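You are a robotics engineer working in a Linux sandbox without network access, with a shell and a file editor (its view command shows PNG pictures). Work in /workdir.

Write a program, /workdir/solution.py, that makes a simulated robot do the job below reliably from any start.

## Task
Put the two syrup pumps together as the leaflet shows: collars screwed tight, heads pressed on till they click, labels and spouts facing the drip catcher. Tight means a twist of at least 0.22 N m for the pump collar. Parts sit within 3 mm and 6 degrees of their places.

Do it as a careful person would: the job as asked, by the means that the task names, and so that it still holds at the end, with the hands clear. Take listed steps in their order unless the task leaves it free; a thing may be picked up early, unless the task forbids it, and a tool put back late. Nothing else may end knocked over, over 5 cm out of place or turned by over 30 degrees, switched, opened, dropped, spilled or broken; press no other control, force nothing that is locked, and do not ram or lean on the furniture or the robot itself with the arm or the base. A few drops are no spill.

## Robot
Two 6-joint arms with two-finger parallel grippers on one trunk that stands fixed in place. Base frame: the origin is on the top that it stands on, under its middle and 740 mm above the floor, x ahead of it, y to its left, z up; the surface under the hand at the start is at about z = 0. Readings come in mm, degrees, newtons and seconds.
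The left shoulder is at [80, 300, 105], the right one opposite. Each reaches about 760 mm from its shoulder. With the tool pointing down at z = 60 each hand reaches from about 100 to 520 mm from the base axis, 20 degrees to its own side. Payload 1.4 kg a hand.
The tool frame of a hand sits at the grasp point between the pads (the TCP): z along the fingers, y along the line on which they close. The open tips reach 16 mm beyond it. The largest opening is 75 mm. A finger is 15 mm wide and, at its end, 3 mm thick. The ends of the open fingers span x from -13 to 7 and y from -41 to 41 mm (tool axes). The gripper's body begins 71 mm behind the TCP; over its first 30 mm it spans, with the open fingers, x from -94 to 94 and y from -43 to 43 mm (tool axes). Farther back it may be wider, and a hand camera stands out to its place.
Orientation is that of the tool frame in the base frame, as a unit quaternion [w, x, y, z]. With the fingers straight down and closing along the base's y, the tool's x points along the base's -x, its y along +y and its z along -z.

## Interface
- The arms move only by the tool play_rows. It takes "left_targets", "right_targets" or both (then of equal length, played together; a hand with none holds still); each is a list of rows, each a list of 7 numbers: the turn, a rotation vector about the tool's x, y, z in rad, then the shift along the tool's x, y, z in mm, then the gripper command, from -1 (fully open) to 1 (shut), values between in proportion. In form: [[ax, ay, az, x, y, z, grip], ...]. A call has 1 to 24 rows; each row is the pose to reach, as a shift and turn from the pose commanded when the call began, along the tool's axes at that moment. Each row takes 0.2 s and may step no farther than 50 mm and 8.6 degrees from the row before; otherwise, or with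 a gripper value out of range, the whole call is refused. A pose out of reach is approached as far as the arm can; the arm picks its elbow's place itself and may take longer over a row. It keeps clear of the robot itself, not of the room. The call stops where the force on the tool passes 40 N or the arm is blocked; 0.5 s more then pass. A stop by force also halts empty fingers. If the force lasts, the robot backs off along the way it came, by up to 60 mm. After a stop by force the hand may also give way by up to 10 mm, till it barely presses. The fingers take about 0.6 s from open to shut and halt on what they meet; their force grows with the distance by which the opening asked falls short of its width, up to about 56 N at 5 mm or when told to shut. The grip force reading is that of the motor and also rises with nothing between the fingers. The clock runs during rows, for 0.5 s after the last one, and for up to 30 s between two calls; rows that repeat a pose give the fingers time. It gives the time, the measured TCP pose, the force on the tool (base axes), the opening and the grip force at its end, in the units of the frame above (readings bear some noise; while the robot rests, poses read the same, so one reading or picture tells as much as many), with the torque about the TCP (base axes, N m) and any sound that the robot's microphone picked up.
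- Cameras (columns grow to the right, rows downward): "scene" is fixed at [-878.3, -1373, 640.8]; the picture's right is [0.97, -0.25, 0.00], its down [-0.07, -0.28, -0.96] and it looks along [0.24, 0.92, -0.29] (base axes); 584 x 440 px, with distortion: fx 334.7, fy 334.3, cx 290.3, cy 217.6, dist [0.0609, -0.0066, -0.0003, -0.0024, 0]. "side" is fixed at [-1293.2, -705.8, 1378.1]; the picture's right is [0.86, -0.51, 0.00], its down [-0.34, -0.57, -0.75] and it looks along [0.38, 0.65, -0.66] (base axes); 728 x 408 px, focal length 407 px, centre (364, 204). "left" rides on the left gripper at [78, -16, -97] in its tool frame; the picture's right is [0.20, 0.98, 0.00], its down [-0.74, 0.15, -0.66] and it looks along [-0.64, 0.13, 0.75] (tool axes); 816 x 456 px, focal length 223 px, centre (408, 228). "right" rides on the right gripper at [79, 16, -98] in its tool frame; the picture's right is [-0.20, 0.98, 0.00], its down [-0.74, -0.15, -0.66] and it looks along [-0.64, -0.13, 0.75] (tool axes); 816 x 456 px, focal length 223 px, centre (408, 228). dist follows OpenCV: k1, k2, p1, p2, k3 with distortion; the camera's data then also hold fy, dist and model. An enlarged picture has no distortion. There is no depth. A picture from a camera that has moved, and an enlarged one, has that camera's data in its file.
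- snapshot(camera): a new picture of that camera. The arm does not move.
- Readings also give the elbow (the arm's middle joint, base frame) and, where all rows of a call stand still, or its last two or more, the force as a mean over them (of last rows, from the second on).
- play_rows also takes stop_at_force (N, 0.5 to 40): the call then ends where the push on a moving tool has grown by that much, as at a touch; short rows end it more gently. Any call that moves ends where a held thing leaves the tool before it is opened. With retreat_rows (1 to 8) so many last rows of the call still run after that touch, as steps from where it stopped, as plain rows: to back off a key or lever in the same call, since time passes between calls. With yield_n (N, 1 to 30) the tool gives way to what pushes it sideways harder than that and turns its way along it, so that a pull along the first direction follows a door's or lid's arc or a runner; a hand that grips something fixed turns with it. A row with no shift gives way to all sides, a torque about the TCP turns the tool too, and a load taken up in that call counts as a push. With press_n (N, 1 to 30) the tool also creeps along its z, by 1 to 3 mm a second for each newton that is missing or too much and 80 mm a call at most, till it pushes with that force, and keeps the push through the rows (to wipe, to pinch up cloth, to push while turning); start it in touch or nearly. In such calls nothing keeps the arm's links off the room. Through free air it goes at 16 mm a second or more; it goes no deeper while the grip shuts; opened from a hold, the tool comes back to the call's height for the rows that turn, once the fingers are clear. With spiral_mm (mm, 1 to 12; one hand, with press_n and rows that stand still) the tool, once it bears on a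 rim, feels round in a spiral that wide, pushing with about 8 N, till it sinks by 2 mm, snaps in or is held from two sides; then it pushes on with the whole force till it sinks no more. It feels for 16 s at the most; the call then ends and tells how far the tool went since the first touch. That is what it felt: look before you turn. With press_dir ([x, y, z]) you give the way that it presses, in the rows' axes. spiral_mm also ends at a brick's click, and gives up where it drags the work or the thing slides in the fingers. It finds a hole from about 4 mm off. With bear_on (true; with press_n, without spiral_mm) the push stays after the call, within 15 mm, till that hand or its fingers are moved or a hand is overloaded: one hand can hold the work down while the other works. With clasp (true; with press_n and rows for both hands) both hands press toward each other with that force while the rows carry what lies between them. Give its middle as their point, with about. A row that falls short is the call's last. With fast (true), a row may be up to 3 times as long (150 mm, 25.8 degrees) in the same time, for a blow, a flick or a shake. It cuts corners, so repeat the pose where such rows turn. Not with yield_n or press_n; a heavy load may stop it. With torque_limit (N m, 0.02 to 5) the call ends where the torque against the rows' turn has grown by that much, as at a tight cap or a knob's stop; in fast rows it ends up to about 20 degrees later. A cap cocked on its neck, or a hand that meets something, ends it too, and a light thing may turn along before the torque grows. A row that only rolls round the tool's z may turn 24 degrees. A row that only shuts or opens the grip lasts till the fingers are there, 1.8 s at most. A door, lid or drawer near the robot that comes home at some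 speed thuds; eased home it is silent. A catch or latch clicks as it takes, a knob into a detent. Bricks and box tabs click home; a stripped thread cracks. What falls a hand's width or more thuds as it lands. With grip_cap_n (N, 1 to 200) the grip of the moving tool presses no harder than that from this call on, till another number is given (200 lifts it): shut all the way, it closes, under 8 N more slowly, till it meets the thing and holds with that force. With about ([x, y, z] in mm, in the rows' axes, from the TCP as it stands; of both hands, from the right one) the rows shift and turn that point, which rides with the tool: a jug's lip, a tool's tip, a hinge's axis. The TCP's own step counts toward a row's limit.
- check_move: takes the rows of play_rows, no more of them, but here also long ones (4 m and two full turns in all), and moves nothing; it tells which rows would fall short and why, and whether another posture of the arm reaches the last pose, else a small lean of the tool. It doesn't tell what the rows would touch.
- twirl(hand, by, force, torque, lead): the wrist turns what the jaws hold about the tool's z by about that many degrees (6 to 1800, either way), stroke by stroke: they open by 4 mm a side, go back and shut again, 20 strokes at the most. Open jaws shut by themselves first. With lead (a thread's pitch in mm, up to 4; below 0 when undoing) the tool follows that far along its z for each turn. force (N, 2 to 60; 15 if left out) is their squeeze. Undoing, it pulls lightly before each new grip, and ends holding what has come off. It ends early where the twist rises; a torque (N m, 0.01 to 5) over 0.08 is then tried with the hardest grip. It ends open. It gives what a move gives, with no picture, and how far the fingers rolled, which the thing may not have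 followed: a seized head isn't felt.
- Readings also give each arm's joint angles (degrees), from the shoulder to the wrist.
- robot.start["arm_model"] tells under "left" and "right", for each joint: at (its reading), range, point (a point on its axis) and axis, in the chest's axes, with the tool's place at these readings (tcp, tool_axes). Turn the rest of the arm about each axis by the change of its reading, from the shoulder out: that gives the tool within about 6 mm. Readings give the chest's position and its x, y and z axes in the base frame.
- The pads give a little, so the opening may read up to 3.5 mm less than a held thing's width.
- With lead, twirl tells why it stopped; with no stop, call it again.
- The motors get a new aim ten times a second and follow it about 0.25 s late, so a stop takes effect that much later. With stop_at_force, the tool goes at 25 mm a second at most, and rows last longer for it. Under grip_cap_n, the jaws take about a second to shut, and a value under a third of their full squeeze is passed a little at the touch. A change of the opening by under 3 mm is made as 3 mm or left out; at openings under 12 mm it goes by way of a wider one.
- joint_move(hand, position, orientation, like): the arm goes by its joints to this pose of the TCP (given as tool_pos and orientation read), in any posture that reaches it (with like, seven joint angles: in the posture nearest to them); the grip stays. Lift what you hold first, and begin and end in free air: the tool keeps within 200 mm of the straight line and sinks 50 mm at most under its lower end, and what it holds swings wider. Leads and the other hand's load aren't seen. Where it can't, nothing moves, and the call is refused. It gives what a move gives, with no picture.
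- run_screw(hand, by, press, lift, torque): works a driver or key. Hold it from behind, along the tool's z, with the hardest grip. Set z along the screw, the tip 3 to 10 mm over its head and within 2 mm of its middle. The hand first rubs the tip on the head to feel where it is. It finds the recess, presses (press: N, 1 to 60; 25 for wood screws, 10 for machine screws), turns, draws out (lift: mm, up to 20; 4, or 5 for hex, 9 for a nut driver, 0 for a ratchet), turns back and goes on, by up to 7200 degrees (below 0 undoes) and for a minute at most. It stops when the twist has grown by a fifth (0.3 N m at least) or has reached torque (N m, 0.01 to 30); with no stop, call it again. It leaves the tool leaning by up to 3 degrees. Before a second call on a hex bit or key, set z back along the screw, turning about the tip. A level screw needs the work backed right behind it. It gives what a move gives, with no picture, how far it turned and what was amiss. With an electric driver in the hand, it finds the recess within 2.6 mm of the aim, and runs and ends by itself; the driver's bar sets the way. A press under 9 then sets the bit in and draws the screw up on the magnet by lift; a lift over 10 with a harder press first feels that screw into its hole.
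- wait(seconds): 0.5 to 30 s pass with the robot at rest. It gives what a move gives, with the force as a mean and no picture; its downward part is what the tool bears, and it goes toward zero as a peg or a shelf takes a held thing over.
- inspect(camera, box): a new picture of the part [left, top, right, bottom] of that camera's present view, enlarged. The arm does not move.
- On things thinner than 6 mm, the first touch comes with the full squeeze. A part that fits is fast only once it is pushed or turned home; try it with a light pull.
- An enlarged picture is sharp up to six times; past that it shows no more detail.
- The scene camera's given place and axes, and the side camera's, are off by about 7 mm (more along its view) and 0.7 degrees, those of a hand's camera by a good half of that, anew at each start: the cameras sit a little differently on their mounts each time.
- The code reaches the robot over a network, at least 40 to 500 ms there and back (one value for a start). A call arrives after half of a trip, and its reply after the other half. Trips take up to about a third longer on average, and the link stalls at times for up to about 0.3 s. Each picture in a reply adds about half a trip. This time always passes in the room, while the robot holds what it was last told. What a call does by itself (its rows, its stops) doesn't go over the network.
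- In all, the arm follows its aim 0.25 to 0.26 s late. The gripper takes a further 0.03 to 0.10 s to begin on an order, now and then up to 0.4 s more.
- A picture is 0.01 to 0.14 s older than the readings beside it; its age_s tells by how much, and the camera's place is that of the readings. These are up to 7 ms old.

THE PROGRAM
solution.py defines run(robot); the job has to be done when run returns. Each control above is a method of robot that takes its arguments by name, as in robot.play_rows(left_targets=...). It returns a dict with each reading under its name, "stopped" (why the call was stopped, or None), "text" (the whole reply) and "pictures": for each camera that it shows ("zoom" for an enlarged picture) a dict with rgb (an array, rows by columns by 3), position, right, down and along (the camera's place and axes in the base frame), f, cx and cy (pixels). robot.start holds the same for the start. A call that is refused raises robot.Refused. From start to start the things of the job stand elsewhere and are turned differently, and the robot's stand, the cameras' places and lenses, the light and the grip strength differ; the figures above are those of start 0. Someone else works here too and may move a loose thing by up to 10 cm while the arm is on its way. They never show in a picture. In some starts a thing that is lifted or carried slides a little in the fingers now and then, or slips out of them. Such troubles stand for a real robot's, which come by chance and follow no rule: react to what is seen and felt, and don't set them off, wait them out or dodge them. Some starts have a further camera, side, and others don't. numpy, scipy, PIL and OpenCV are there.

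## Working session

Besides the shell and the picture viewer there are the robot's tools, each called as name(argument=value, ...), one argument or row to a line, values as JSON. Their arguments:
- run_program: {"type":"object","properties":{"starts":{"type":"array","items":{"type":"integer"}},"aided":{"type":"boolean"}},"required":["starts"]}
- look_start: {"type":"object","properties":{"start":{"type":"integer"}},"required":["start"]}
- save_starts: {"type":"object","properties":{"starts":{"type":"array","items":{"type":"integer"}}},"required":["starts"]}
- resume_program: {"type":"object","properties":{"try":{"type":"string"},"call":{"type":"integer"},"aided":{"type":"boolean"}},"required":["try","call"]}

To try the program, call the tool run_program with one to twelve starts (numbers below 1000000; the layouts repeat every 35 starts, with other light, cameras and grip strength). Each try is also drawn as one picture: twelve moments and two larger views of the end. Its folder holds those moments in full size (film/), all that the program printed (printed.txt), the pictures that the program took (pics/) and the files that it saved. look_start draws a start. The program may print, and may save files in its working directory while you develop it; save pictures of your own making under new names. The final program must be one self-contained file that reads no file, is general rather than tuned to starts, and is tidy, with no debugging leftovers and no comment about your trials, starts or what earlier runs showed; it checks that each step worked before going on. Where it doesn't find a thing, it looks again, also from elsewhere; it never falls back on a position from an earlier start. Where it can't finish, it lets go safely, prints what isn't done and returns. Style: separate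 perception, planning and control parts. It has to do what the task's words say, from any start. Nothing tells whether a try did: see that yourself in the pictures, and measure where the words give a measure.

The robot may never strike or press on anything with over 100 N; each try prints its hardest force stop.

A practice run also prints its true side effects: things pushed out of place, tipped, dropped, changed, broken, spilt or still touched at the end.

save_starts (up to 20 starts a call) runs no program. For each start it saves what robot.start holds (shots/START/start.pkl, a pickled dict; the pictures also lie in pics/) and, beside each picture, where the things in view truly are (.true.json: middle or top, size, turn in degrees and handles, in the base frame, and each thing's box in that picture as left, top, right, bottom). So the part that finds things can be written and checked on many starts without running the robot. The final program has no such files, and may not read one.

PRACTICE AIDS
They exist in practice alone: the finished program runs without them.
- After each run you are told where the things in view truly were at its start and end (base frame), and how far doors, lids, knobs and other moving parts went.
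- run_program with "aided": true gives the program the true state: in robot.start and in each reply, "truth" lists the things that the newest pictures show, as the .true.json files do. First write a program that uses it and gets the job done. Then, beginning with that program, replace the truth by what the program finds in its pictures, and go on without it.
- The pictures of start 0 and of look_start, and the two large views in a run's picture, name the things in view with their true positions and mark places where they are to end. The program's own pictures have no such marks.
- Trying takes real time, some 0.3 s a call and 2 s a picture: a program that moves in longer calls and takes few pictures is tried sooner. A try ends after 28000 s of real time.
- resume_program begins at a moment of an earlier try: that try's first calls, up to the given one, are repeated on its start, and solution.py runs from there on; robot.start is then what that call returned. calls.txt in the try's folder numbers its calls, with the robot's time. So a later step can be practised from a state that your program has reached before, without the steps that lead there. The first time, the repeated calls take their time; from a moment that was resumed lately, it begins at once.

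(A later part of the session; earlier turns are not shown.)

```bash
cd /workdir && cat src/a_geometry.py src/b_shapes.py
```

```text
"""Assembles the two syrup pumps of the leaflet with a two-armed robot.

Parts of this file:
  geometry     poses, arm kinematics and the shapes of the parts
  perception   self-calibration, finding the parts, measuring their poses
  planning     clearance checks, paths, grasps and ways to bring a part to its place
  control      arm motions and the skills that pick, fit, screw and press
  job          the steps of the leaflet in their order, each one checked

Lengths are in mm, angles in degrees, forces in N. A pose is a 4 x 4 matrix in the base frame.
"""
import itertools
from dataclasses import dataclass, field, replace
from functools import cached_property, lru_cache

import cv2
import numpy as np
from scipy import ndimage
from scipy.spatial.transform import Rotation

# ======================================================================================
# Geometry: poses and kinematics
# ======================================================================================

HANDS = ("left", "right")
SIDE = {"left": 1, "right": -1}
OTHER = {"left": "right", "right": "left"}
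UP = np.array([0.0, 0.0, 1.0])
TOOL_DOWN = np.diag([-1.0, 1.0, -1.0])
JOINT_LOW = np.array([-148.0, -88.0, 2.0, -88.0, 2.0, -118.0])
JOINT_HIGH = np.array([173.0, 118.0, 175.0, 88.0, 178.0, 118.0])
SHOULDER_OFFSET, UPPER_ARM, FOREARM, WRIST_DROP = 20.0, 264.0, (245.0, 60.0), 74.0
WRIST_TO_TCP = np.array([-44.0, 0.0, -166.3])
FULL_OPENING = 75.0


def turn(axis, degrees):
    """Rotation matrices about the x (0), y (1) or z (2) axis."""
    angle = np.radians(np.asarray(degrees, float))
    i, j = (axis + 1) % 3, (axis + 2) % 3
    rotation = np.zeros(angle.shape + (3, 3))
    rotation[..., axis, axis] = 1.0
    rotation[..., i, i] = rotation[..., j, j] = np.cos(angle)
    rotation[..., j, i] = np.sin(angle)
    rotation[..., i, j] = -np.sin(angle)
    return rotation


def pose(rotation=np.eye(3), position=(0.0, 0.0, 0.0)):
    rotation, position = np.asarray(rotation, float), np.asarray(position, float)
    result = np.zeros(np.broadcast_shapes(rotation.shape[:-2], position.shape[:-1]) + (4, 4))
    result[..., :3, :3], result[..., :3, 3], result[..., 3, 3] = rotation, position, 1.0
    return result


def shift(x=0.0, y=0.0, z=0.0):
    return pose(position=(x, y, z))


def upright(x, y, z=0.0, yaw=0.0):
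    return pose(turn(2, yaw), (x, y, z))


def inverse(frame):
    back = np.swapaxes(frame[..., :3, :3], -1, -2)
    return pose(back, -np.einsum("...ij,...j->...i", back, frame[..., :3, 3]))


def apply(frame, points):
    """Points given in a frame, expressed in that frame's parent."""
    return np.asarray(points, float) @ frame[:3, :3].T + frame[:3, 3]


def moved(frame, offset):
    """The frame shifted along the base axes."""
    return pose(frame[..., :3, :3], frame[..., :3, 3] + np.asarray(offset, float))


def small_motion(vector):
    """The pose given by a rotation vector in degrees and a shift."""
    return pose(Rotation.from_rotvec(vector[..., :3], degrees=True).as_matrix(), vector[..., 3:])


def rotation_vector(rotation):
    return Rotation.from_matrix(rotation).as_rotvec(degrees=True)


def difference(a, b):
    """Turn and shift from pose b to pose a, along the base axes."""
    return np.concatenate([rotation_vector(a[..., :3, :3] @ np.swapaxes(b[..., :3, :3], -1, -2)),
                           a[..., :3, 3] - b[..., :3, 3]], -1)


def blend(a, b, share):
    """Poses on the straight way from a to b."""
    step = np.multiply.outer(share, difference(b, a))
    return pose(small_motion(step)[..., :3, :3] @ a[:3, :3], a[:3, 3] + step[..., 3:])


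def norm(vectors):
    return np.linalg.norm(vectors, axis=-1)


def unit(vectors):
    return vectors / np.maximum(norm(vectors), 1e-12)[..., None]


def wrap(degrees, period=360.0):
    return (degrees + period / 2) % period - period / 2


def yaw_of(frame):
    return float(np.degrees(np.arctan2(frame[1, 0], frame[0, 0])))


def lean_of(frame):
    """Angle between the frame's z and the vertical."""
    return float(np.degrees(np.arccos(np.clip(frame[2, 2], -1.0, 1.0))))


def arm_base(hand):
    return np.array([60.0, 300.0 * SIDE[hand], 105.0])


def arm_frames(hand, joints):
    """For joint angles (..., 6): a point on each joint's axis, the axes, and the tool pose."""
    q, side = np.moveaxis(np.asarray(joints, float), -1, 0), SIDE[hand]
    swing = turn(2, -side * q[0])
    upper = swing @ turn(1, q[1])
    fore = upper @ turn(1, q[2] - 90)
    wrist = fore @ turn(1, q[3] - 90)
    palm = wrist @ turn(0, side * (q[4] - 90))
    tool = palm @ turn(2, side * q[5])
    shoulder = arm_base(hand) + swing[..., 0] * SHOULDER_OFFSET
    elbow = shoulder + upper[..., 2] * UPPER_ARM
    bend = elbow + fore[..., 0] * FOREARM[0] + fore[..., 2] * FOREARM[1]
    centre = bend - wrist[..., 2] * WRIST_DROP
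    points = np.stack([shoulder - swing[..., 0] * SHOULDER_OFFSET, shoulder, elbow, bend, centre, centre], -2)
    axes = np.stack([-side * swing[..., 2], swing[..., 1], swing[..., 1], swing[..., 1],
                     side * wrist[..., 0], side * palm[..., 2]], -2)
    return points, axes, pose(tool @ TOOL_DOWN, centre + tool @ WRIST_TO_TCP)


def tool_pose(hand, joints):
    return arm_frames(hand, joints)[2]


def joint_angles(hand, tool):
    """Joint angles (..., 6) that give the tool poses; NaN where the arm is too short."""
    side, rotation = SIDE[hand], tool[..., :3, :3] @ TOOL_DOWN
    centre = tool[..., :3, 3] - rotation @ WRIST_TO_TCP - arm_base(hand)
    swing = np.degrees(np.arctan2(centre[..., 1], centre[..., 0]))
    local = turn(2, -swing) @ rotation
    pitch = np.arctan2(local[..., 0, 2], local[..., 2, 2])
    sideways = np.degrees(np.arcsin(np.clip(-local[..., 1, 2], -1.0, 1.0)))
    roll = np.degrees(np.arctan2(local[..., 1, 0], local[..., 1, 1]))
    out = np.hypot(centre[..., 0], centre[..., 1]) - SHOULDER_OFFSET + WRIST_DROP * np.sin(pitch)
    high = centre[..., 2] + WRIST_DROP * np.cos(pitch)
    forearm = np.hypot(*FOREARM)
    cosine = (out ** 2 + high ** 2 - UPPER_ARM ** 2 - forearm ** 2) / (2 * UPPER_ARM * forearm)
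    fold = np.arccos(np.where(np.abs(cosine) <= 1, cosine, np.nan))
    shoulder = np.degrees(np.arctan2(out, high)
                          - np.arctan2(forearm * np.sin(fold), UPPER_ARM + forearm * np.cos(fold)))
    elbow = np.degrees(fold + np.arctan2(FOREARM[1], FOREARM[0]))
    return np.stack([-side * swing, shoulder, elbow, np.degrees(pitch) + 180 - shoulder - elbow,
                     90 + side * sideways, side * roll], -1)


def joint_margin(joints):
    """Degrees left to the nearest end of a joint's range; negative when out of reach."""
    return np.nan_to_num(np.minimum(joints - JOINT_LOW, JOINT_HIGH - joints).min(-1), nan=-99.0)


def gravity_torques(hand, joints):
    """Torque (N m) that the arm's own weight puts on each joint."""
    points, axes, tool = arm_frames(hand, joints)
    centres = [(points[..., k, :] + points[..., k + 1, :]) / 2 for k in (1, 2, 3, 4)]
    centres.append(points[..., 5, :] + tool[..., :3, :3] @ (15.0, 0.0, 60.0))
    torques = np.zeros(np.shape(joints))
    for link, (centre, mass) in enumerate(zip(centres, (1.2, 1.0, 0.45, 0.35, 0.7)), start=1):
        moment = np.cross(centre[..., None, :] - points, -UP * mass * 9.81e-3)
        torques += (moment * axes).sum(-1) * (np.arange(6) <= link)
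    return torques
# ======================================================================================
# Geometry: shapes
# ======================================================================================


class Loft:
    """A solid whose cross-sections along z are rounded rectangles.

    A section is (z, half length, half width, corner radius, middle x, middle y).
    """

    def __init__(self, sections, frame=np.eye(4)):
        self.sections, self.frame = np.array(sorted(map(tuple, sections)), float), frame

    def section_at(self, z):
        return [np.interp(z, self.sections[:, 0], column) for column in self.sections.T[1:]]

    def distance(self, points):
        x, y, z = np.moveaxis(apply(inverse(self.frame), points), -1, 0)
        half_x, half_y, radius, middle_x, middle_y = self.section_at(z)

        def corner(a, b):
            return np.hypot(np.maximum(a, 0), np.maximum(b, 0)) + np.minimum(np.maximum(a, b), 0)

        flat = corner(np.abs(x - middle_x) - half_x + radius, np.abs(y - middle_y) - half_y + radius) - radius
        return corner(flat, np.maximum(self.sections[0, 0] - z, z - self.sections[-1, 0]))

    def corners(self, z):
        """Middles of the four corner arcs at a height, and their radius."""
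        half_x, half_y, radius, middle_x, middle_y = self.section_at(z)
        reach = np.array([[1, 1], [-1, 1], [-1, -1], [1, -1]]) * (half_x - radius, half_y - radius)
        return np.column_stack([reach + (middle_x, middle_y), np.full(4, z)]), radius

    def outline(self, z):
        middles, radius = self.corners(z)
        angles = np.radians(np.linspace(0, 90, 13) + 90 * np.arange(4)[:, None])
        arcs = middles[:, None] + radius * np.stack([np.cos(angles), np.sin(angles), 0 * angles], -1)
        return apply(self.frame, np.vstack([*arcs, arcs[0, :1]]))

    def ribs(self):
        """The lengthwise edges, each as a cone: its two ends and their radii."""
        found = []
        for low, high in zip(self.sections[:-1, 0], self.sections[1:, 0]):
            (starts, start_radius), (ends, end_radius) = self.corners(low), self.corners(high)
            found += [(*apply(self.frame, a), *apply(self.frame, b), start_radius, end_radius)
                      for a, b in zip(starts, ends)]
        return sorted(set(found))

    def surface(self, spacing):
        low, high = self.sections[[0, -1], 0]
        levels = np.linspace(low, high, int((high - low) / spacing) + 2)
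        points = [along_line(self.outline(z), spacing)[0] for z in levels]
        for rim in points[0], points[-1]:
            middle, rings = rim.mean(0), int(norm(rim - rim.mean(0)).max() / spacing) + 1
            points += [middle + (rim[::rings // (k + 1)] - middle) * k / rings for k in range(rings)]
        return np.vstack(points + [self.outline(z)[6::13] for z in (low, high)])


def along_line(line, spacing):
    """Evenly spaced points on a polyline, and its direction at each."""
    steps = np.diff(line, axis=0)
    lengths = np.concatenate([[0], np.cumsum(norm(steps))])
    count = max(int(lengths[-1] / spacing), 1)
    at = (np.arange(count) + 0.5) / count * lengths[-1]
    index = np.clip(np.searchsorted(lengths, at) - 1, 0, len(steps) - 1)
    return line[index] + unit(steps[index]) * (at - lengths[index])[:, None], unit(steps[index])


def lathe(*profile, frame=np.eye(4)):
    """A round solid from (z, radius) pairs."""
    return Loft([(z, radius, radius, radius, 0, 0) for z, radius in profile], frame)


def slab(*layers, radius=0.0, frame=np.eye(4)):
    """A block from (z, (least x, most x), (least y, most y)) layers."""
    return Loft([(z, (x[1] - x[0]) / 2, (y[1] - y[0]) / 2, radius, sum(x) / 2, sum(y) / 2)
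                 for z, x, y in layers], frame)


def box(x, y, z, radius=0.0):
    return slab((z[0], x, y), (z[1], x, y), radius=radius)


def rod(start, end, radius):
    way = np.subtract(end, start, dtype=float)
    return lathe((0, radius), (norm(way), radius),
                 frame=pose(Rotation.align_vectors([way], [UP])[0].as_matrix(), start))


def patch(corner, first_side, second_side):
    """The outline of a printed rectangle."""
    return np.add(corner, np.array([[0, 0], [1, 0], [1, 1], [0, 1], [0, 0]]) @ np.array([first_side, second_side]))


class Shape:
    """The form of one kind of thing: solids less hollows, and the edges that pictures show of it."""

    def __init__(self, solids, hollows=(), marks=()):
        self.solids, self.hollows, self.marks = solids, hollows, marks
        outlines = np.vstack([solid.outline(z) for solid in solids for z in solid.sections[:, 0]])
        self.low, self.high = outlines.min(0), outlines.max(0)
        self.middle, self.radius = (self.low + self.high) / 2, norm(self.high - self.low) / 2
        self.step = max(0.6, (np.prod(self.high - self.low) / 4e5) ** (1 / 3))

    def exact_distance(self, points):
        solid = np.min([solid.distance(points) for solid in self.solids], 0)
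        return np.max([solid] + [-hollow.distance(points) for hollow in self.hollows], 0)

    @cached_property
    def grid(self):
        axes = [np.arange(low, high + self.step, self.step) for low, high in zip(self.low, self.high)]
        return self.exact_distance(np.stack(np.meshgrid(*axes, indexing="ij"), -1)).astype(np.float32)

    def distance(self, points):
        """Signed distance of points, given in the shape's frame, from its surface."""
        boxed = np.clip(points, self.low, self.high)
        inner = ndimage.map_coordinates(self.grid, np.moveaxis((boxed - self.low) / self.step, -1, 0),
                                        order=1, mode="nearest")
        outer = norm(points - boxed)
        return np.where(outer > 0, np.hypot(np.maximum(inner, 0), outer), inner)

    def blocks(self, points, eye, margin):
        """Which points are hidden from the eye by the shape, grown by the margin."""
        way = eye - points + 1e-9
        ends = np.stack([(self.low - margin - points) / way, (self.high + margin - points) / way])
        first, last = np.maximum(ends.min(0).max(1), 0), np.minimum(ends.max(0).min(1), 1)
        hidden, crossing = np.zeros(len(points), bool), first < last
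        share = first[crossing, None] + (last - first)[crossing, None] * np.linspace(0, 1, 36) ** 1.4
        probes = points[crossing, None] + share[..., None] * way[crossing, None]
        hidden[crossing] = self.distance(probes).min(1, initial=np.inf) < margin
        return hidden

    @cached_property
    def fixed_edges(self):
        """Points a millimetre apart on the outlines and marks, and their directions."""
        lines = [loft.outline(z) for loft in (*self.solids, *self.hollows) for z in loft.sections[:, 0]]
        points, ways = (np.vstack(part) for part in zip(*(along_line(line, 1.0) for line in (*lines, *self.marks))))
        on_surface = np.abs(self.exact_distance(points)) < 0.35
        return points[on_surface], ways[on_surface]

    @cached_property
    def ribs(self):
        return np.array([rib for solid in self.solids for rib in solid.ribs()])

    def edges(self, eye, spacing):
        """Points on the edges and on the contours as seen from the eye, and their directions."""
        start, end, radii = self.ribs[:, :3], self.ribs[:, 3:6], self.ribs[:, 6:]
        length, axis = norm(end - start), unit(end - start)
        height = ((eye - start) * axis).sum(1)
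        outward = eye - start - height[:, None] * axis
        cosine = (radii[:, 0] + (radii[:, 1] - radii[:, 0]) * height / length) / norm(outward)
        stride = max(int(round(spacing)), 1)
        found = [(self.fixed_edges[0][::stride], self.fixed_edges[1][::stride])]
        for k in np.flatnonzero(np.abs(cosine) < 1):
            sideways = np.sqrt(1 - cosine[k] ** 2) * np.cross(axis[k], unit(outward[k]))
            for side in (1, -1) if radii[k].any() else (0,):
                normal = cosine[k] * unit(outward[k]) + side * sideways
                found.append(along_line(np.array([start[k], end[k]]) + np.outer(radii[k], normal), stride))
        return np.vstack([part[0] for part in found]), np.vstack([part[1] for part in found])

    @cached_property
    def skins(self):
        """For each solid, points that cover its outside."""
        spacing = np.clip(self.radius / 9, 4.0, 12.0)
        skins = [solid.surface(spacing) for solid in self.solids]
        return [skin[np.unique(np.round(skin / spacing * 3), axis=0, return_index=True)[1]] for skin in skins]

    @cached_property
    def surface(self):
        points = np.vstack(self.skins)
        return points[np.abs(self.exact_distance(points)) < 0.5]


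@dataclass(eq=False)
class Body:
    """A shape at a place."""
    shape: Shape
    pose: np.ndarray

    @property
    def middle(self):
        return apply(self.pose, self.shape.middle)

    @property
    def bounds(self):
        reach = np.abs(self.pose[:3, :3]) @ (self.shape.high - self.shape.low) / 2
        return self.middle - reach, self.middle + reach

    def distance(self, points):
        return self.shape.distance(apply(inverse(self.pose), points))

    def hides(self, points, eye, margin):
        back = inverse(self.pose)
        return self.shape.blocks(apply(back, points), apply(back, eye), margin)


def span(half, middle=0.0):
    return middle - half, middle + half


SOCKET_X, SOCKET_Y, STAND_FLOOR, STAND_TOP, TRAY_Y, TRAY_RIM = 46.0, 30.5, 8.0, 48.0, -31.0, 15.5
JAR_TOP, BARREL_SEAT, BARREL_TOP, BORE_FLOOR = 134.0, 118.0, 133.0, 65.0
SPRING_TOP, PLUNGER_TOP, COLLAR_TOP, HEAD_TOP, CATCHER_TOP = 30.0, 75.0, 31.0, 27.0, 17.0
DRAINER_FLOOR, DRAINER_SOCKET_X = 8.0, -28.0
LABEL = patch((-20, -28, 58), (40, 0, 0), (0, 0, 34))

JAR = Shape([Loft([(0, 28, 28, 6, 0, 0), (112, 28, 28, 6, 0, 0), (119, 25.6, 25.6, 6, 0, 0)]),
             lathe((118, 16.1), (JAR_TOP, 16.1))],
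            [lathe((5, 11.5), (131.5, 11.5), (JAR_TOP, 13.6), (JAR_TOP + 9, 13.6))])
SHAPES = {
    "stand": Shape(
        [box(span(87.7), span(65.7), (0, STAND_FLOOR)), box(span(85), (-63.5, -2), (STAND_FLOOR, TRAY_RIM))]
        + [box(span(33, x), span(33, SOCKET_Y), (STAND_FLOOR, STAND_TOP)) for x in (-SOCKET_X, SOCKET_X)],
        [slab(*[(z, span(half, x), span(half, SOCKET_Y))
                for z, half in ((STAND_FLOOR, 29), (43, 29), (STAND_TOP, 31), (60, 31))])
         for x in (-SOCKET_X, SOCKET_X)]
        + [slab(*[(z, span(81 + more), (-59.5 - more, -2.5)) for z, more in ((STAND_FLOOR, 0), (10.5, 0), (TRAY_RIM, 2), (25, 2))]),
           box(span(13), (-10, 10), (STAND_FLOOR, 25))]),
    "catcher": Shape([box(span(79.6), span(26.6), (0, 16.4), radius=2)],
                     marks=[np.array([[x - 2.2, y, 16.7], [x + 2.2, y, 16.7]])
                            for x in np.linspace(-69.3, 69.3, 16) for y in (-22.4, 22.4)]
                     + [np.array([[x, -22, 16.7], [x, 22, 16.7]]) for x in (-72, 72)]),
    "brown jar": JAR,
    "honey jar": JAR,
    "barrel": Shape([lathe((0, 2.7), (3, 4), (52, 4), (63, 11), (BARREL_SEAT, 11)),
                     lathe((BARREL_SEAT, 16.2), (121, 16.2)), lathe((121, 11.45), (BARREL_TOP, 11.45))],
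                    [lathe((BORE_FLOOR, 8.6), (130, 8.6), (BARREL_TOP, 10), (BARREL_TOP + 9, 10))]),
    "spring": Shape([lathe((0, 7), (SPRING_TOP, 7))], [lathe((-9, 5.5), (SPRING_TOP, 5.5), (SPRING_TOP + 9, 5.5))]),
    "plunger": Shape([lathe((0, 8), (20, 8)), lathe((20, 4), (73.5, 4), (PLUNGER_TOP, 2.8))]),
    "collar": Shape([lathe((0, 21), (29, 21), (COLLAR_TOP, 19))],
                    [lathe((-9, 17), (0, 17), (27, 17)), lathe((20, 4.8), (COLLAR_TOP, 4.8), (40, 4.8))]),
    "head": Shape([lathe((0, 9), (15, 9)), lathe((15, 14), (25, 14), (HEAD_TOP, 12)),
                   rod((0, 0, 21), (0, -49, 19), 3.5), rod((0, -49, 19), (0, -55, 12), 3.3)],
                  [lathe((-9, 4.3), (0, 4.3), (12, 4.3))]),
    "drainer": Shape([box(span(110), span(30), (0, DRAINER_FLOOR)),
                      lathe((DRAINER_FLOOR, 4), (14, 4), (19, 1.8), frame=shift(-84)),
                      lathe((DRAINER_FLOOR, 12.4), (24, 12.4), frame=shift(DRAINER_SOCKET_X)),
                      lathe((DRAINER_FLOOR, 12), (18, 12), frame=shift(28)),
                      lathe((DRAINER_FLOOR, 8.3), (48, 8.3), frame=shift(84))],
                     [lathe((DRAINER_FLOOR, 9.2), (24, 9.2), (40, 9.2), frame=shift(x)) for x in (DRAINER_SOCKET_X, 28)]),
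    "leaflet": Shape([slab((3, span(210), (-97, -91)), (265, span(210), (53, 59))), box(span(210), span(96), (0, 3))]),
}

FINGER = Shape([slab((16, (-13, 7), (0, 3)), (-55, (-94, 8), (0, 21)), (-71, (-94, 8), (0, 21)))])
PALM = Shape([box((-88, 2), span(50), (-100, -71)), lathe((-195, 30), (-95, 30), frame=shift(-44))])
HAND_CAMERA = Shape([box((72, 102), span(32), (-124, -92)), rod((-15, 0, -122), (80, 0, -112), 8)])
LINK_RADII = (38.0, 45.0, 36.0)
LINKS = [Shape([lathe((-radius / 2, radius), (length + radius / 2, radius))])
         for length, radius in zip((UPPER_ARM, np.hypot(*FOREARM), WRIST_DROP), LINK_RADII)]
ARM_FOOT = Shape([lathe((0, 46), (140, 46)), box(span(38), span(102), (0, 3))])
ROBOT_BASE = [Body(Shape([lathe((0, 62), (400, 62))]), shift())] + [
    Body(ARM_FOOT, shift(*arm_base(hand)[:2])) for hand in HANDS]


def finger_bodies(tool, opening):
    return [Body(FINGER, tool @ pose(np.diag([1.0, side, 1.0]), (0, side * opening / 2, 0))) for side in (1, -1)]


def hand_bodies(tool, opening):
    return finger_bodies(tool, opening) + [Body(PALM, tool)]


def link_bodies(hand, joints):
    points, axes, _ = arm_frames(hand, joints)
    ways = unit(np.diff(points[1:5], axis=0))
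    return [Body(link, pose(np.column_stack([np.cross(axes[1], way), axes[1], way]), start))
            for link, start, way in zip(LINKS, points[1:4], ways)]


def arm_bodies(hand, joints, tool, opening):
    return hand_bodies(tool, opening) + [Body(HAND_CAMERA, tool)] + link_bodies(hand, joints)
```

```bash
cd /workdir && cat src/c_calibration.py src/d_fitting.py
```

```text
# ======================================================================================
# Perception: pictures and self-calibration
# ======================================================================================

CAMERA_MOUNT = {
    "left": pose(Rotation.from_matrix([[0.2030, -0.7384, -0.6431], [0.9792, 0.1531, 0.1332],
                                       [0.0, -0.6567, 0.7541]]).as_matrix(), (78.85, -15.65, -97.15)),
    "right": pose(Rotation.from_matrix([[-0.2030, -0.7384, -0.6431], [0.9792, -0.1531, -0.1332],
                                        [0.0, -0.6567, 0.7541]]).as_matrix(), (78.55, 17.85, -98.75)),
}
WIDE_SIZE, WIDE_FOCAL = np.array([816, 456]), 223.0


@dataclass
class View:
    """One picture of a hand camera, with the state of that arm."""
    hand: str
    rgb: np.ndarray
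    focal: float
    centre: np.ndarray
    joints: np.ndarray
    play: float
    opening: float
    camera: np.ndarray = None
    mount: np.ndarray = None
    robot: list = ()
    cache: dict = field(default_factory=dict)

    @property
    def eye(self):
        return self.camera[:3, 3]

    def own_hand(self):
        return hand_bodies(self.camera @ inverse(self.mount), self.opening)

    def project(self, points):
        """Pixel coordinates (OpenCV's convention) and depths of base-frame points."""
        local = (points - self.camera[:3, 3]) @ self.camera[:3, :3]
        depth = local[..., 2]
        return local[..., :2] / np.maximum(depth, 1.0)[..., None] * self.focal + self.centre, depth

    def rays(self, pixels):
        """Directions, in the camera's frame, of the rays through pixels."""
        flat = (np.asarray(pixels, float) - self.centre) / self.focal
        return unit(np.concatenate([flat, np.ones(flat.shape[:-1] + (1,))], -1))

    def inside(self, pixels, depth, border=2.0):
        size = np.array(self.rgb.shape[1::-1])
        return (depth > 20) & ((pixels >= border) & (pixels <= size - 1 - border)).all(-1)


def covered(view, bodies, grow=0):
    """The pixels that the outlines of the bodies' solids enclose."""
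    mask = np.zeros(view.rgb.shape[:2], np.uint8)
    for body in bodies:
        for points in body.shape.skins:
            pixels, depth = view.project(apply(body.pose, points))
            if (depth > 8).sum() > 2:
                cv2.fillConvexPoly(mask, cv2.convexHull(np.round(pixels[depth > 8]).astype(np.int32)), 1)
    return cv2.dilate(mask, np.ones((2 * grow + 1,) * 2, np.uint8)) > 0


class ArmModel:
    """How one arm and its camera truly stand for given motor readings.

    Each joint has an offset, bends under gravity and has some play; the camera sits a
    little off its nominal mount, and so does the arm's base.
    """
    OFFSET, CAMERA, BEND, PLAY, BASE = (slice(6 * k, 6 * k + 6) for k in range(5))
    EXPECTED = np.array([0] * 12 + [0, 0.045, 0.05, 0.33, 0.55, 0.5] + [0.12, 0.15, 0.12, 0.1, 0.1, 0.02]
                        + [0, -1.0, 0, 0, 0, 0])
    SPREAD = np.array([1.0, 1.0, 1.0, 2.0, 2.0, 2.0] + [0.4] * 3 + [3.0] * 3 + [1e-3, 0.01, 0.02, 0.06, 0.2, 0.2]
                      + [0.04, 0.01, 0.01, 0.01, 0.05, 0.02] + [0.5, 0.5, 0.01, 4.0, 4.0, 1.5])

    def __init__(self, hand, values=EXPECTED):
        self.hand, self.values = hand, values.copy()

    def joint_error(self, joints, play):
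        load = gravity_torques(self.hand, joints)
        side = np.tanh(load / [1.0, 0.5, 0.5, 0.05, 0.05, 0.05])
        side[..., 0] = play
        return self.values[self.OFFSET] + self.values[self.BEND] * load + self.values[self.PLAY] * side

    def mount(self):
        return CAMERA_MOUNT[self.hand] @ small_motion(self.values[self.CAMERA])

    def base(self):
        foot = arm_base(self.hand) * (1, 1, 0)
        return shift(*foot) @ small_motion(self.values[self.BASE]) @ shift(*-foot)

    def tool(self, joints, play=0.0):
        return self.base() @ tool_pose(self.hand, joints + self.joint_error(joints, play))

    def camera(self, joints, play=0.0):
        return self.tool(joints, play) @ self.mount()

    def motor_angles(self, tool, play=0.0):
        """The readings at which the tool truly has the given poses."""
        true = joint_angles(self.hand, inverse(self.base()) @ tool)
        return true - self.joint_error(true - self.joint_error(true, play), play)


def find_features(view):
    """Rays and descriptors of the room's features, taken from an angle-true copy of a wide view."""
    scale, half = 600.0, np.array([376.0, 260.0])
    grid = (np.stack(np.meshgrid(np.arange(2 * half[0]), np.arange(2 * half[1])), -1) - half) / scale

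    def flat(points):
        return 2 * points / (1 - (points ** 2).sum(-1, keepdims=True))

    source = (flat(grid) * view.focal + view.centre).astype(np.float32)
    grey = cv2.remap(cv2.cvtColor(view.rgb, cv2.COLOR_RGB2GRAY), source, None, cv2.INTER_CUBIC)
    free = cv2.remap(np.uint8(~covered(view, view.own_hand(), 8)), source, None, cv2.INTER_NEAREST)
    sift = cv2.SIFT_create(2000, contrastThreshold=0.015, enable_precise_upscale=True)
    points, descriptors = sift.detectAndCompute(grey, cv2.erode(free, np.ones((7, 7), np.uint8)))
    if descriptors is None:
        return np.zeros((0, 3)), np.zeros((0, 128), np.float32)
    pixels = flat((np.array([point.pt for point in points]) - half) / scale) * view.focal + view.centre
    return view.rays(pixels), np.sqrt(descriptors / descriptors.sum(1, keepdims=True))


def find_lines(view):
    """For each long straight edge: the normal of its plane through the camera, and its length."""
    found = cv2.createLineSegmentDetector().detect(cv2.cvtColor(view.rgb, cv2.COLOR_RGB2GRAY))[0]
    ends = np.zeros((0, 2, 2)) if found is None else found.reshape(-1, 2, 2)
    middle = ends.mean(1).astype(int)
    ends = ends[~covered(view, view.own_hand(), 8)[middle[:, 1], middle[:, 0]]]
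    normals = np.cross(view.rays(ends[:, 0]), view.rays(ends[:, 1]))
    long = norm(normals) > 0.08
    return unit(normals[long]), norm(normals[long])


def match_features(first, second):
    """Pairs of rays that show the same feature and agree on one relative camera pose."""
    if min(len(first[0]), len(second[0])) < 20:
        return None
    likeness = first[1] @ second[1].T
    rows, best = np.arange(len(likeness)), likeness.argmax(1)
    top, mutual = likeness[rows, best], likeness.argmax(0)[best] == rows
    likeness[rows, best] = 0
    distinct = mutual & (1 - top < 0.64 * (1 - likeness.max(1)))
    a, b = first[0][distinct], second[0][best[distinct]]
    if len(a) < 14:
        return None
    _, agree = cv2.findEssentialMat(a[:, :2] / a[:, 2:], b[:, :2] / b[:, 2:], np.eye(3),
                                    cv2.USAC_ACCURATE, 0.999, 2.0 / WIDE_FOCAL)
    if agree is None or agree.sum() < 12:
        return None
    return a[agree.ravel() > 0], b[agree.ravel() > 0]


class Calibration:
    """Fits both arm models to features shared by wide views and to the room's upright edges."""
    VIEW_SPREAD = np.array([0.04, 0.04, 0.05, 0.2, 0.2, 0.2])
    RAY_NOISE = 0.6 / WIDE_FOCAL

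    def __init__(self):
        self.models = {hand: ArmModel(hand) for hand in HANDS}
        self.views, self.features, self.lines, self.pairs = [], [], [], []

    def add(self, view):
        features = find_features(view)
        for index, earlier in enumerate(self.features):
            rays = match_features(earlier, features)
            if rays:
                self.pairs.append((index, len(self.views), *rays))
        self.views.append(view)
        self.features.append(features)
        self.lines.append(find_lines(view))

    def _cameras(self, values):
        cameras = np.zeros((len(self.views), 4, 4))
        for hand, own in zip(HANDS, values[:60].reshape(2, 30)):
            mine = [k for k, view in enumerate(self.views) if view.hand == hand]
            cameras[mine] = ArmModel(hand, own).camera(np.array([self.views[k].joints for k in mine]),
                                                       np.array([self.views[k].play for k in mine]))
        slack = values[60:].reshape(-1, 6)
        return pose(small_motion(slack)[:, :3, :3] @ cameras[:, :3, :3], cameras[:, :3, 3] + slack[:, 3:])

    def _epipolar_system(self, cameras, tolerance):
        """Normal equations of the matches for a small turn and shift of each camera."""
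        hessian, gradient, misses = np.zeros((6 * len(cameras),) * 2), np.zeros(6 * len(cameras)), []
        for i, j, rays_i, rays_j in self.pairs:
            a, b = rays_i @ cameras[i, :3, :3].T, rays_j @ cameras[j, :3, :3].T
            base = cameras[j, :3, 3] - cameras[i, :3, 3]
            normal, across_a, across_b = np.cross(a, b), np.cross(b, base), np.cross(base, a)
            size = np.sqrt((across_a ** 2 + across_b ** 2).sum(1) + 25.0)[:, None]
            miss = normal @ base / size[:, 0]
            by_shift = (normal - miss[:, None] * (np.cross(across_a, b) + np.cross(a, across_b)) / size) / size
            rows = np.hstack([np.radians(np.cross(a, across_a)) / size, -by_shift,
                              np.radians(np.cross(b, across_b)) / size, by_shift])
            weight = 1 / (1 + (miss / tolerance) ** 2) ** 2 / self.RAY_NOISE ** 2
            index = np.r_[6 * i:6 * i + 6, 6 * j:6 * j + 6]
            hessian[np.ix_(index, index)] += rows.T @ (rows * weight[:, None])
            gradient[index] += rows.T @ (miss * weight)
            misses.append(np.abs(miss))
        return hessian, gradient, np.concatenate(misses)

    def _add_plumb_lines(self, cameras, tolerance, hessian, gradient):
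        for index, (normals, lengths) in enumerate(self.lines):
            turned = normals @ cameras[index, :3, :3].T
            rows, noise = np.radians(np.cross(turned, UP)), 0.0006 / np.minimum(lengths, 0.3)
            weight = 1 / (1 + (turned[:, 2] / np.maximum(noise, tolerance / 3)) ** 2) ** 2 / noise ** 2
            own = slice(6 * index, 6 * index + 3)
            hessian[own, own] += rows.T @ (rows * weight[:, None])
            gradient[own] += rows.T @ (turned[:, 2] * weight)

    def solve(self):
        """Updates the arm models and the views' cameras; returns the typical miss in pixels."""
        if not self.pairs:
            return np.inf
        count = len(self.views)
        expected = np.concatenate([ArmModel.EXPECTED] * 2 + [np.zeros(6 * count)])
        spread = np.concatenate([ArmModel.SPREAD] * 2 + [self.VIEW_SPREAD] * count)
        values = expected.copy()
        for step in range(30):
            cameras = self._cameras(values)
            chain = np.column_stack([difference(self._cameras(values + 1e-3 * axis), cameras).ravel() / 1e-3
                                     for axis in np.eye(len(values))[:60]] + [np.eye(6 * count)])
            tolerance = max(0.1 * 0.7 ** step, 1.3 * self.RAY_NOISE)
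            hessian, gradient, misses = self._epipolar_system(cameras, tolerance)
            if tolerance < 0.05:
                self._add_plumb_lines(cameras, max(0.1 * 0.85 ** step, tolerance), hessian, gradient)
            trust = (1.3 * self.RAY_NOISE / tolerance) ** 2
            values -= np.linalg.solve(trust * chain.T @ hessian @ chain + np.diag(spread ** -2),
                                      trust * chain.T @ gradient + (values - expected) / spread ** 2)
        for hand, own in zip(HANDS, values[:60].reshape(2, 30)):
            self.models[hand].values = own.copy()
        for view, camera in zip(self.views, self._cameras(values)):
            view.camera, view.mount = camera, self.models[view.hand].mount()
        return float(np.median(misses) * WIDE_FOCAL)
# ======================================================================================
# Perception: measuring a pose by the edges in pictures
# ======================================================================================

RANDOM = np.random.default_rng(0)


@dataclass
class Fit:
    """A measured pose, the share of its edges that the pictures show, and how many were in sight."""
    pose: np.ndarray
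    support: float
    seen: int


def freedom(turns, shifts, axes=np.eye(3)):
    """Columns of likely turns (degrees) and shifts (mm) about and along the given axes."""
    columns = np.kron(np.eye(2), axes) * np.concatenate([turns, shifts])
    return columns[:, norm(columns.T) > 0]


def displaced(frame, pivot, motion):
    return shift(*pivot) @ small_motion(motion) @ shift(*-pivot) @ frame


def smoothed(view, step):
    octave = int(max(np.round(np.log2(step)), 0))
    if octave not in view.cache:
        view.cache[octave] = cv2.GaussianBlur(view.rgb, (0, 0), 0.7 * 2 ** octave)
    return view.cache[octave].astype(np.float32)


def edges_across(view, pixels, across, step, count=5):
    """Offsets (pixels) and strengths of the clearest picture edges along lines across the given points."""
    ticks, along = np.arange(-18, 19) * step, across[:, ::-1] * (1, -1)
    picture = smoothed(view, step)
    line = pixels[:, None] + ticks[:, None] * across[:, None]
    colours = np.array([cv2.remap(picture, (line + k * 1.6 * max(step, 1) * along[:, None]).astype(np.float32), None,
                                  cv2.INTER_LINEAR, borderMode=cv2.BORDER_REPLICATE) for k in (-1, 0, 1)])
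    slopes = (colours[:, :, 2:] - colours[:, :, :-2]) / min(step, 1)
    slope = norm(slopes.mean(0))
    clarity = slope * (slope / (norm(slopes).mean(0) + 1e-6)) ** 2 / (colours[1, :, 1:-1].mean(-1) + 50)
    before, here, after = slope[:, :-2], slope[:, 1:-1], slope[:, 2:]
    strengths = np.where((here > before) & (here >= after), 1 - 1 / (1 + (clarity[:, 1:-1] / 0.09) ** 2), 0)
    offsets = ticks[2:-2] + step * np.clip((before - after) / (2 * (before + after - 2 * here) - 1e-6), -1, 1)
    best = np.argsort(-strengths * (1 - 0.3 * np.abs(ticks[2:-2]) / ticks[-1]), axis=1)[:, :count]
    return np.take_along_axis(offsets, best, 1), np.take_along_axis(strengths, best, 1)


def visible_edges(view, body, occluders, most):
    """Edge points of the body that the view should show: places, pixels, pixel normals and pixels per mm."""
    scale = view.focal / max(view.project(body.middle)[1], 60.0)
    points, ways = body.shape.edges(apply(inverse(body.pose), view.eye), 3.0 / scale)
    points, ways = apply(body.pose, points), ways @ body.pose[:3, :3].T
    pixels, depth = view.project(points)
    along = view.project(points + ways)[0] - pixels
    keep = np.flatnonzero(view.inside(pixels, depth, 4.0) & (norm(along) > 0.15 * view.focal / np.maximum(depth, 1)))
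    keep = keep[::len(keep) // (2 * most) + 1]
    for other, margin in [(other, 0.5) for other in view.own_hand()] + [(body, -0.35)] + [
            (other, -0.35) for other in occluders]:
        keep = keep[~other.hides(points[keep], view.eye, margin)]
    return points[keep], pixels[keep], unit(along[keep])[:, ::-1] * (1, -1), view.focal / depth[keep]


def edge_clues(view, body, pivot, motions, share, occluders, most):
    """For the body's edge points: pixels moved per motion, nearby picture edges, and the noise to expect."""
    points, pixels, across, scale = visible_edges(view, body, occluders, most)
    if len(points) < 6:
        return None
    travel = np.cross(np.radians(motions[:3].T)[:, None], points - pivot) + motions[3:].T[:, None]
    rates = ((view.project(points + 0.01 * travel)[0] - pixels) * across).sum(-1).T / 0.01
    step = max(0.6, (2.5 * share * np.percentile(norm(rates), 90) + 3) / 16)
    offsets, strengths = edges_across(view, pixels, across, step)
    noise = np.maximum(np.hypot(0.55, 0.2 * scale), 0.7 * step)
    return rates / noise[:, None], offsets / noise[:, None], strengths, np.full(len(points), 1 / (2 + len(points) / 40))


def best_state(state, share, rates, offsets, strengths, weights):
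    """The motion, near the given one, that lays most edge points on picture edges."""
    strengths = strengths / (1 + 0.15 * strengths.sum(1, keepdims=True))

    def matches(steps, width):
        misses = offsets - (steps @ rates.T)[..., None]
        return misses, strengths * np.exp(-0.5 * (misses / width) ** 2)

    def scores(steps, likeness):
        return np.log(0.12 + likeness) @ weights - 0.5 * ((state + steps) ** 2).sum(1)

    ticks = np.arange(-30.0, 31.0)
    table = (strengths[:, None] * np.exp(-0.5 * ((offsets[:, None] - ticks[:, None]) / 2.0) ** 2)).sum(-1)
    steps = RANDOM.normal(size=(int(40 + 900 * share), len(state))) * share * 1.1
    steps[0] = 0
    cells = np.clip(np.round(steps @ rates.T).astype(int) + 30, 0, 60)
    steps = steps[np.argsort(-scores(steps, table[np.arange(len(table)), cells]))[:int(6 + 20 * share)]]
    products = (rates[:, :, None] * rates[:, None]).reshape(len(rates), -1)
    for width in (2.5, 2.0, 2.0, 1.5, 1.5, 1.2, 1.0, 1.0, 1.0, 1.0):
        misses, likeness = matches(steps, width)
        pull = likeness / (0.12 + likeness.sum(-1, keepdims=True)) * weights[:, None] / width ** 2
        stiffness = (pull.sum(-1) @ products).reshape(-1, len(state), len(state)) + np.eye(len(state))
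        force = (pull * misses).sum(-1) @ rates - state - steps
        steps = steps + 1.4 * np.linalg.solve(stiffness, force[..., None])[..., 0]
    return state + steps[np.argmax(scores(steps, matches(steps, 1.0)[1].sum(-1)))]


def fit_pose(body, motions, views, occluders=(), pivot=None, most=200):
    """Moves the body, within the given likely motions, till its edges lie on those of the views."""
    pivot = body.middle if pivot is None else pivot
    occluders = [other for other in occluders if norm(other.middle - body.middle) < other.shape.radius + 260]
    doubt = (np.radians(norm(motions[:3].T)) * body.shape.radius + norm(motions[3:].T)).max()
    shares = [1.0] + [0.3 ** k for k in range(1, 5) if doubt * 0.3 ** (k - 1) > 0.8] + [0.0]
    state = np.zeros(motions.shape[1])
    for share in shares:
        trial = Body(body.shape, displaced(body.pose, pivot, motions @ state))
        clues = [edge_clues(view, trial, pivot, motions, share, occluders, most) for view in views]
        if not any(clues):
            return Fit(body.pose, 0.0, 0)
        rates, offsets, strengths, weights = (np.concatenate(part) for part in zip(*filter(None, clues)))
        before, state = state, best_state(state, share, rates, offsets, strengths, weights)
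    misses = offsets - (rates @ (state - before))[:, None]
    shown = (strengths * np.exp(-0.5 * (misses / 1.3) ** 2)).max(1)
    return Fit(displaced(body.pose, pivot, motions @ state), float(np.average(shown, weights=weights)), len(shown))
```

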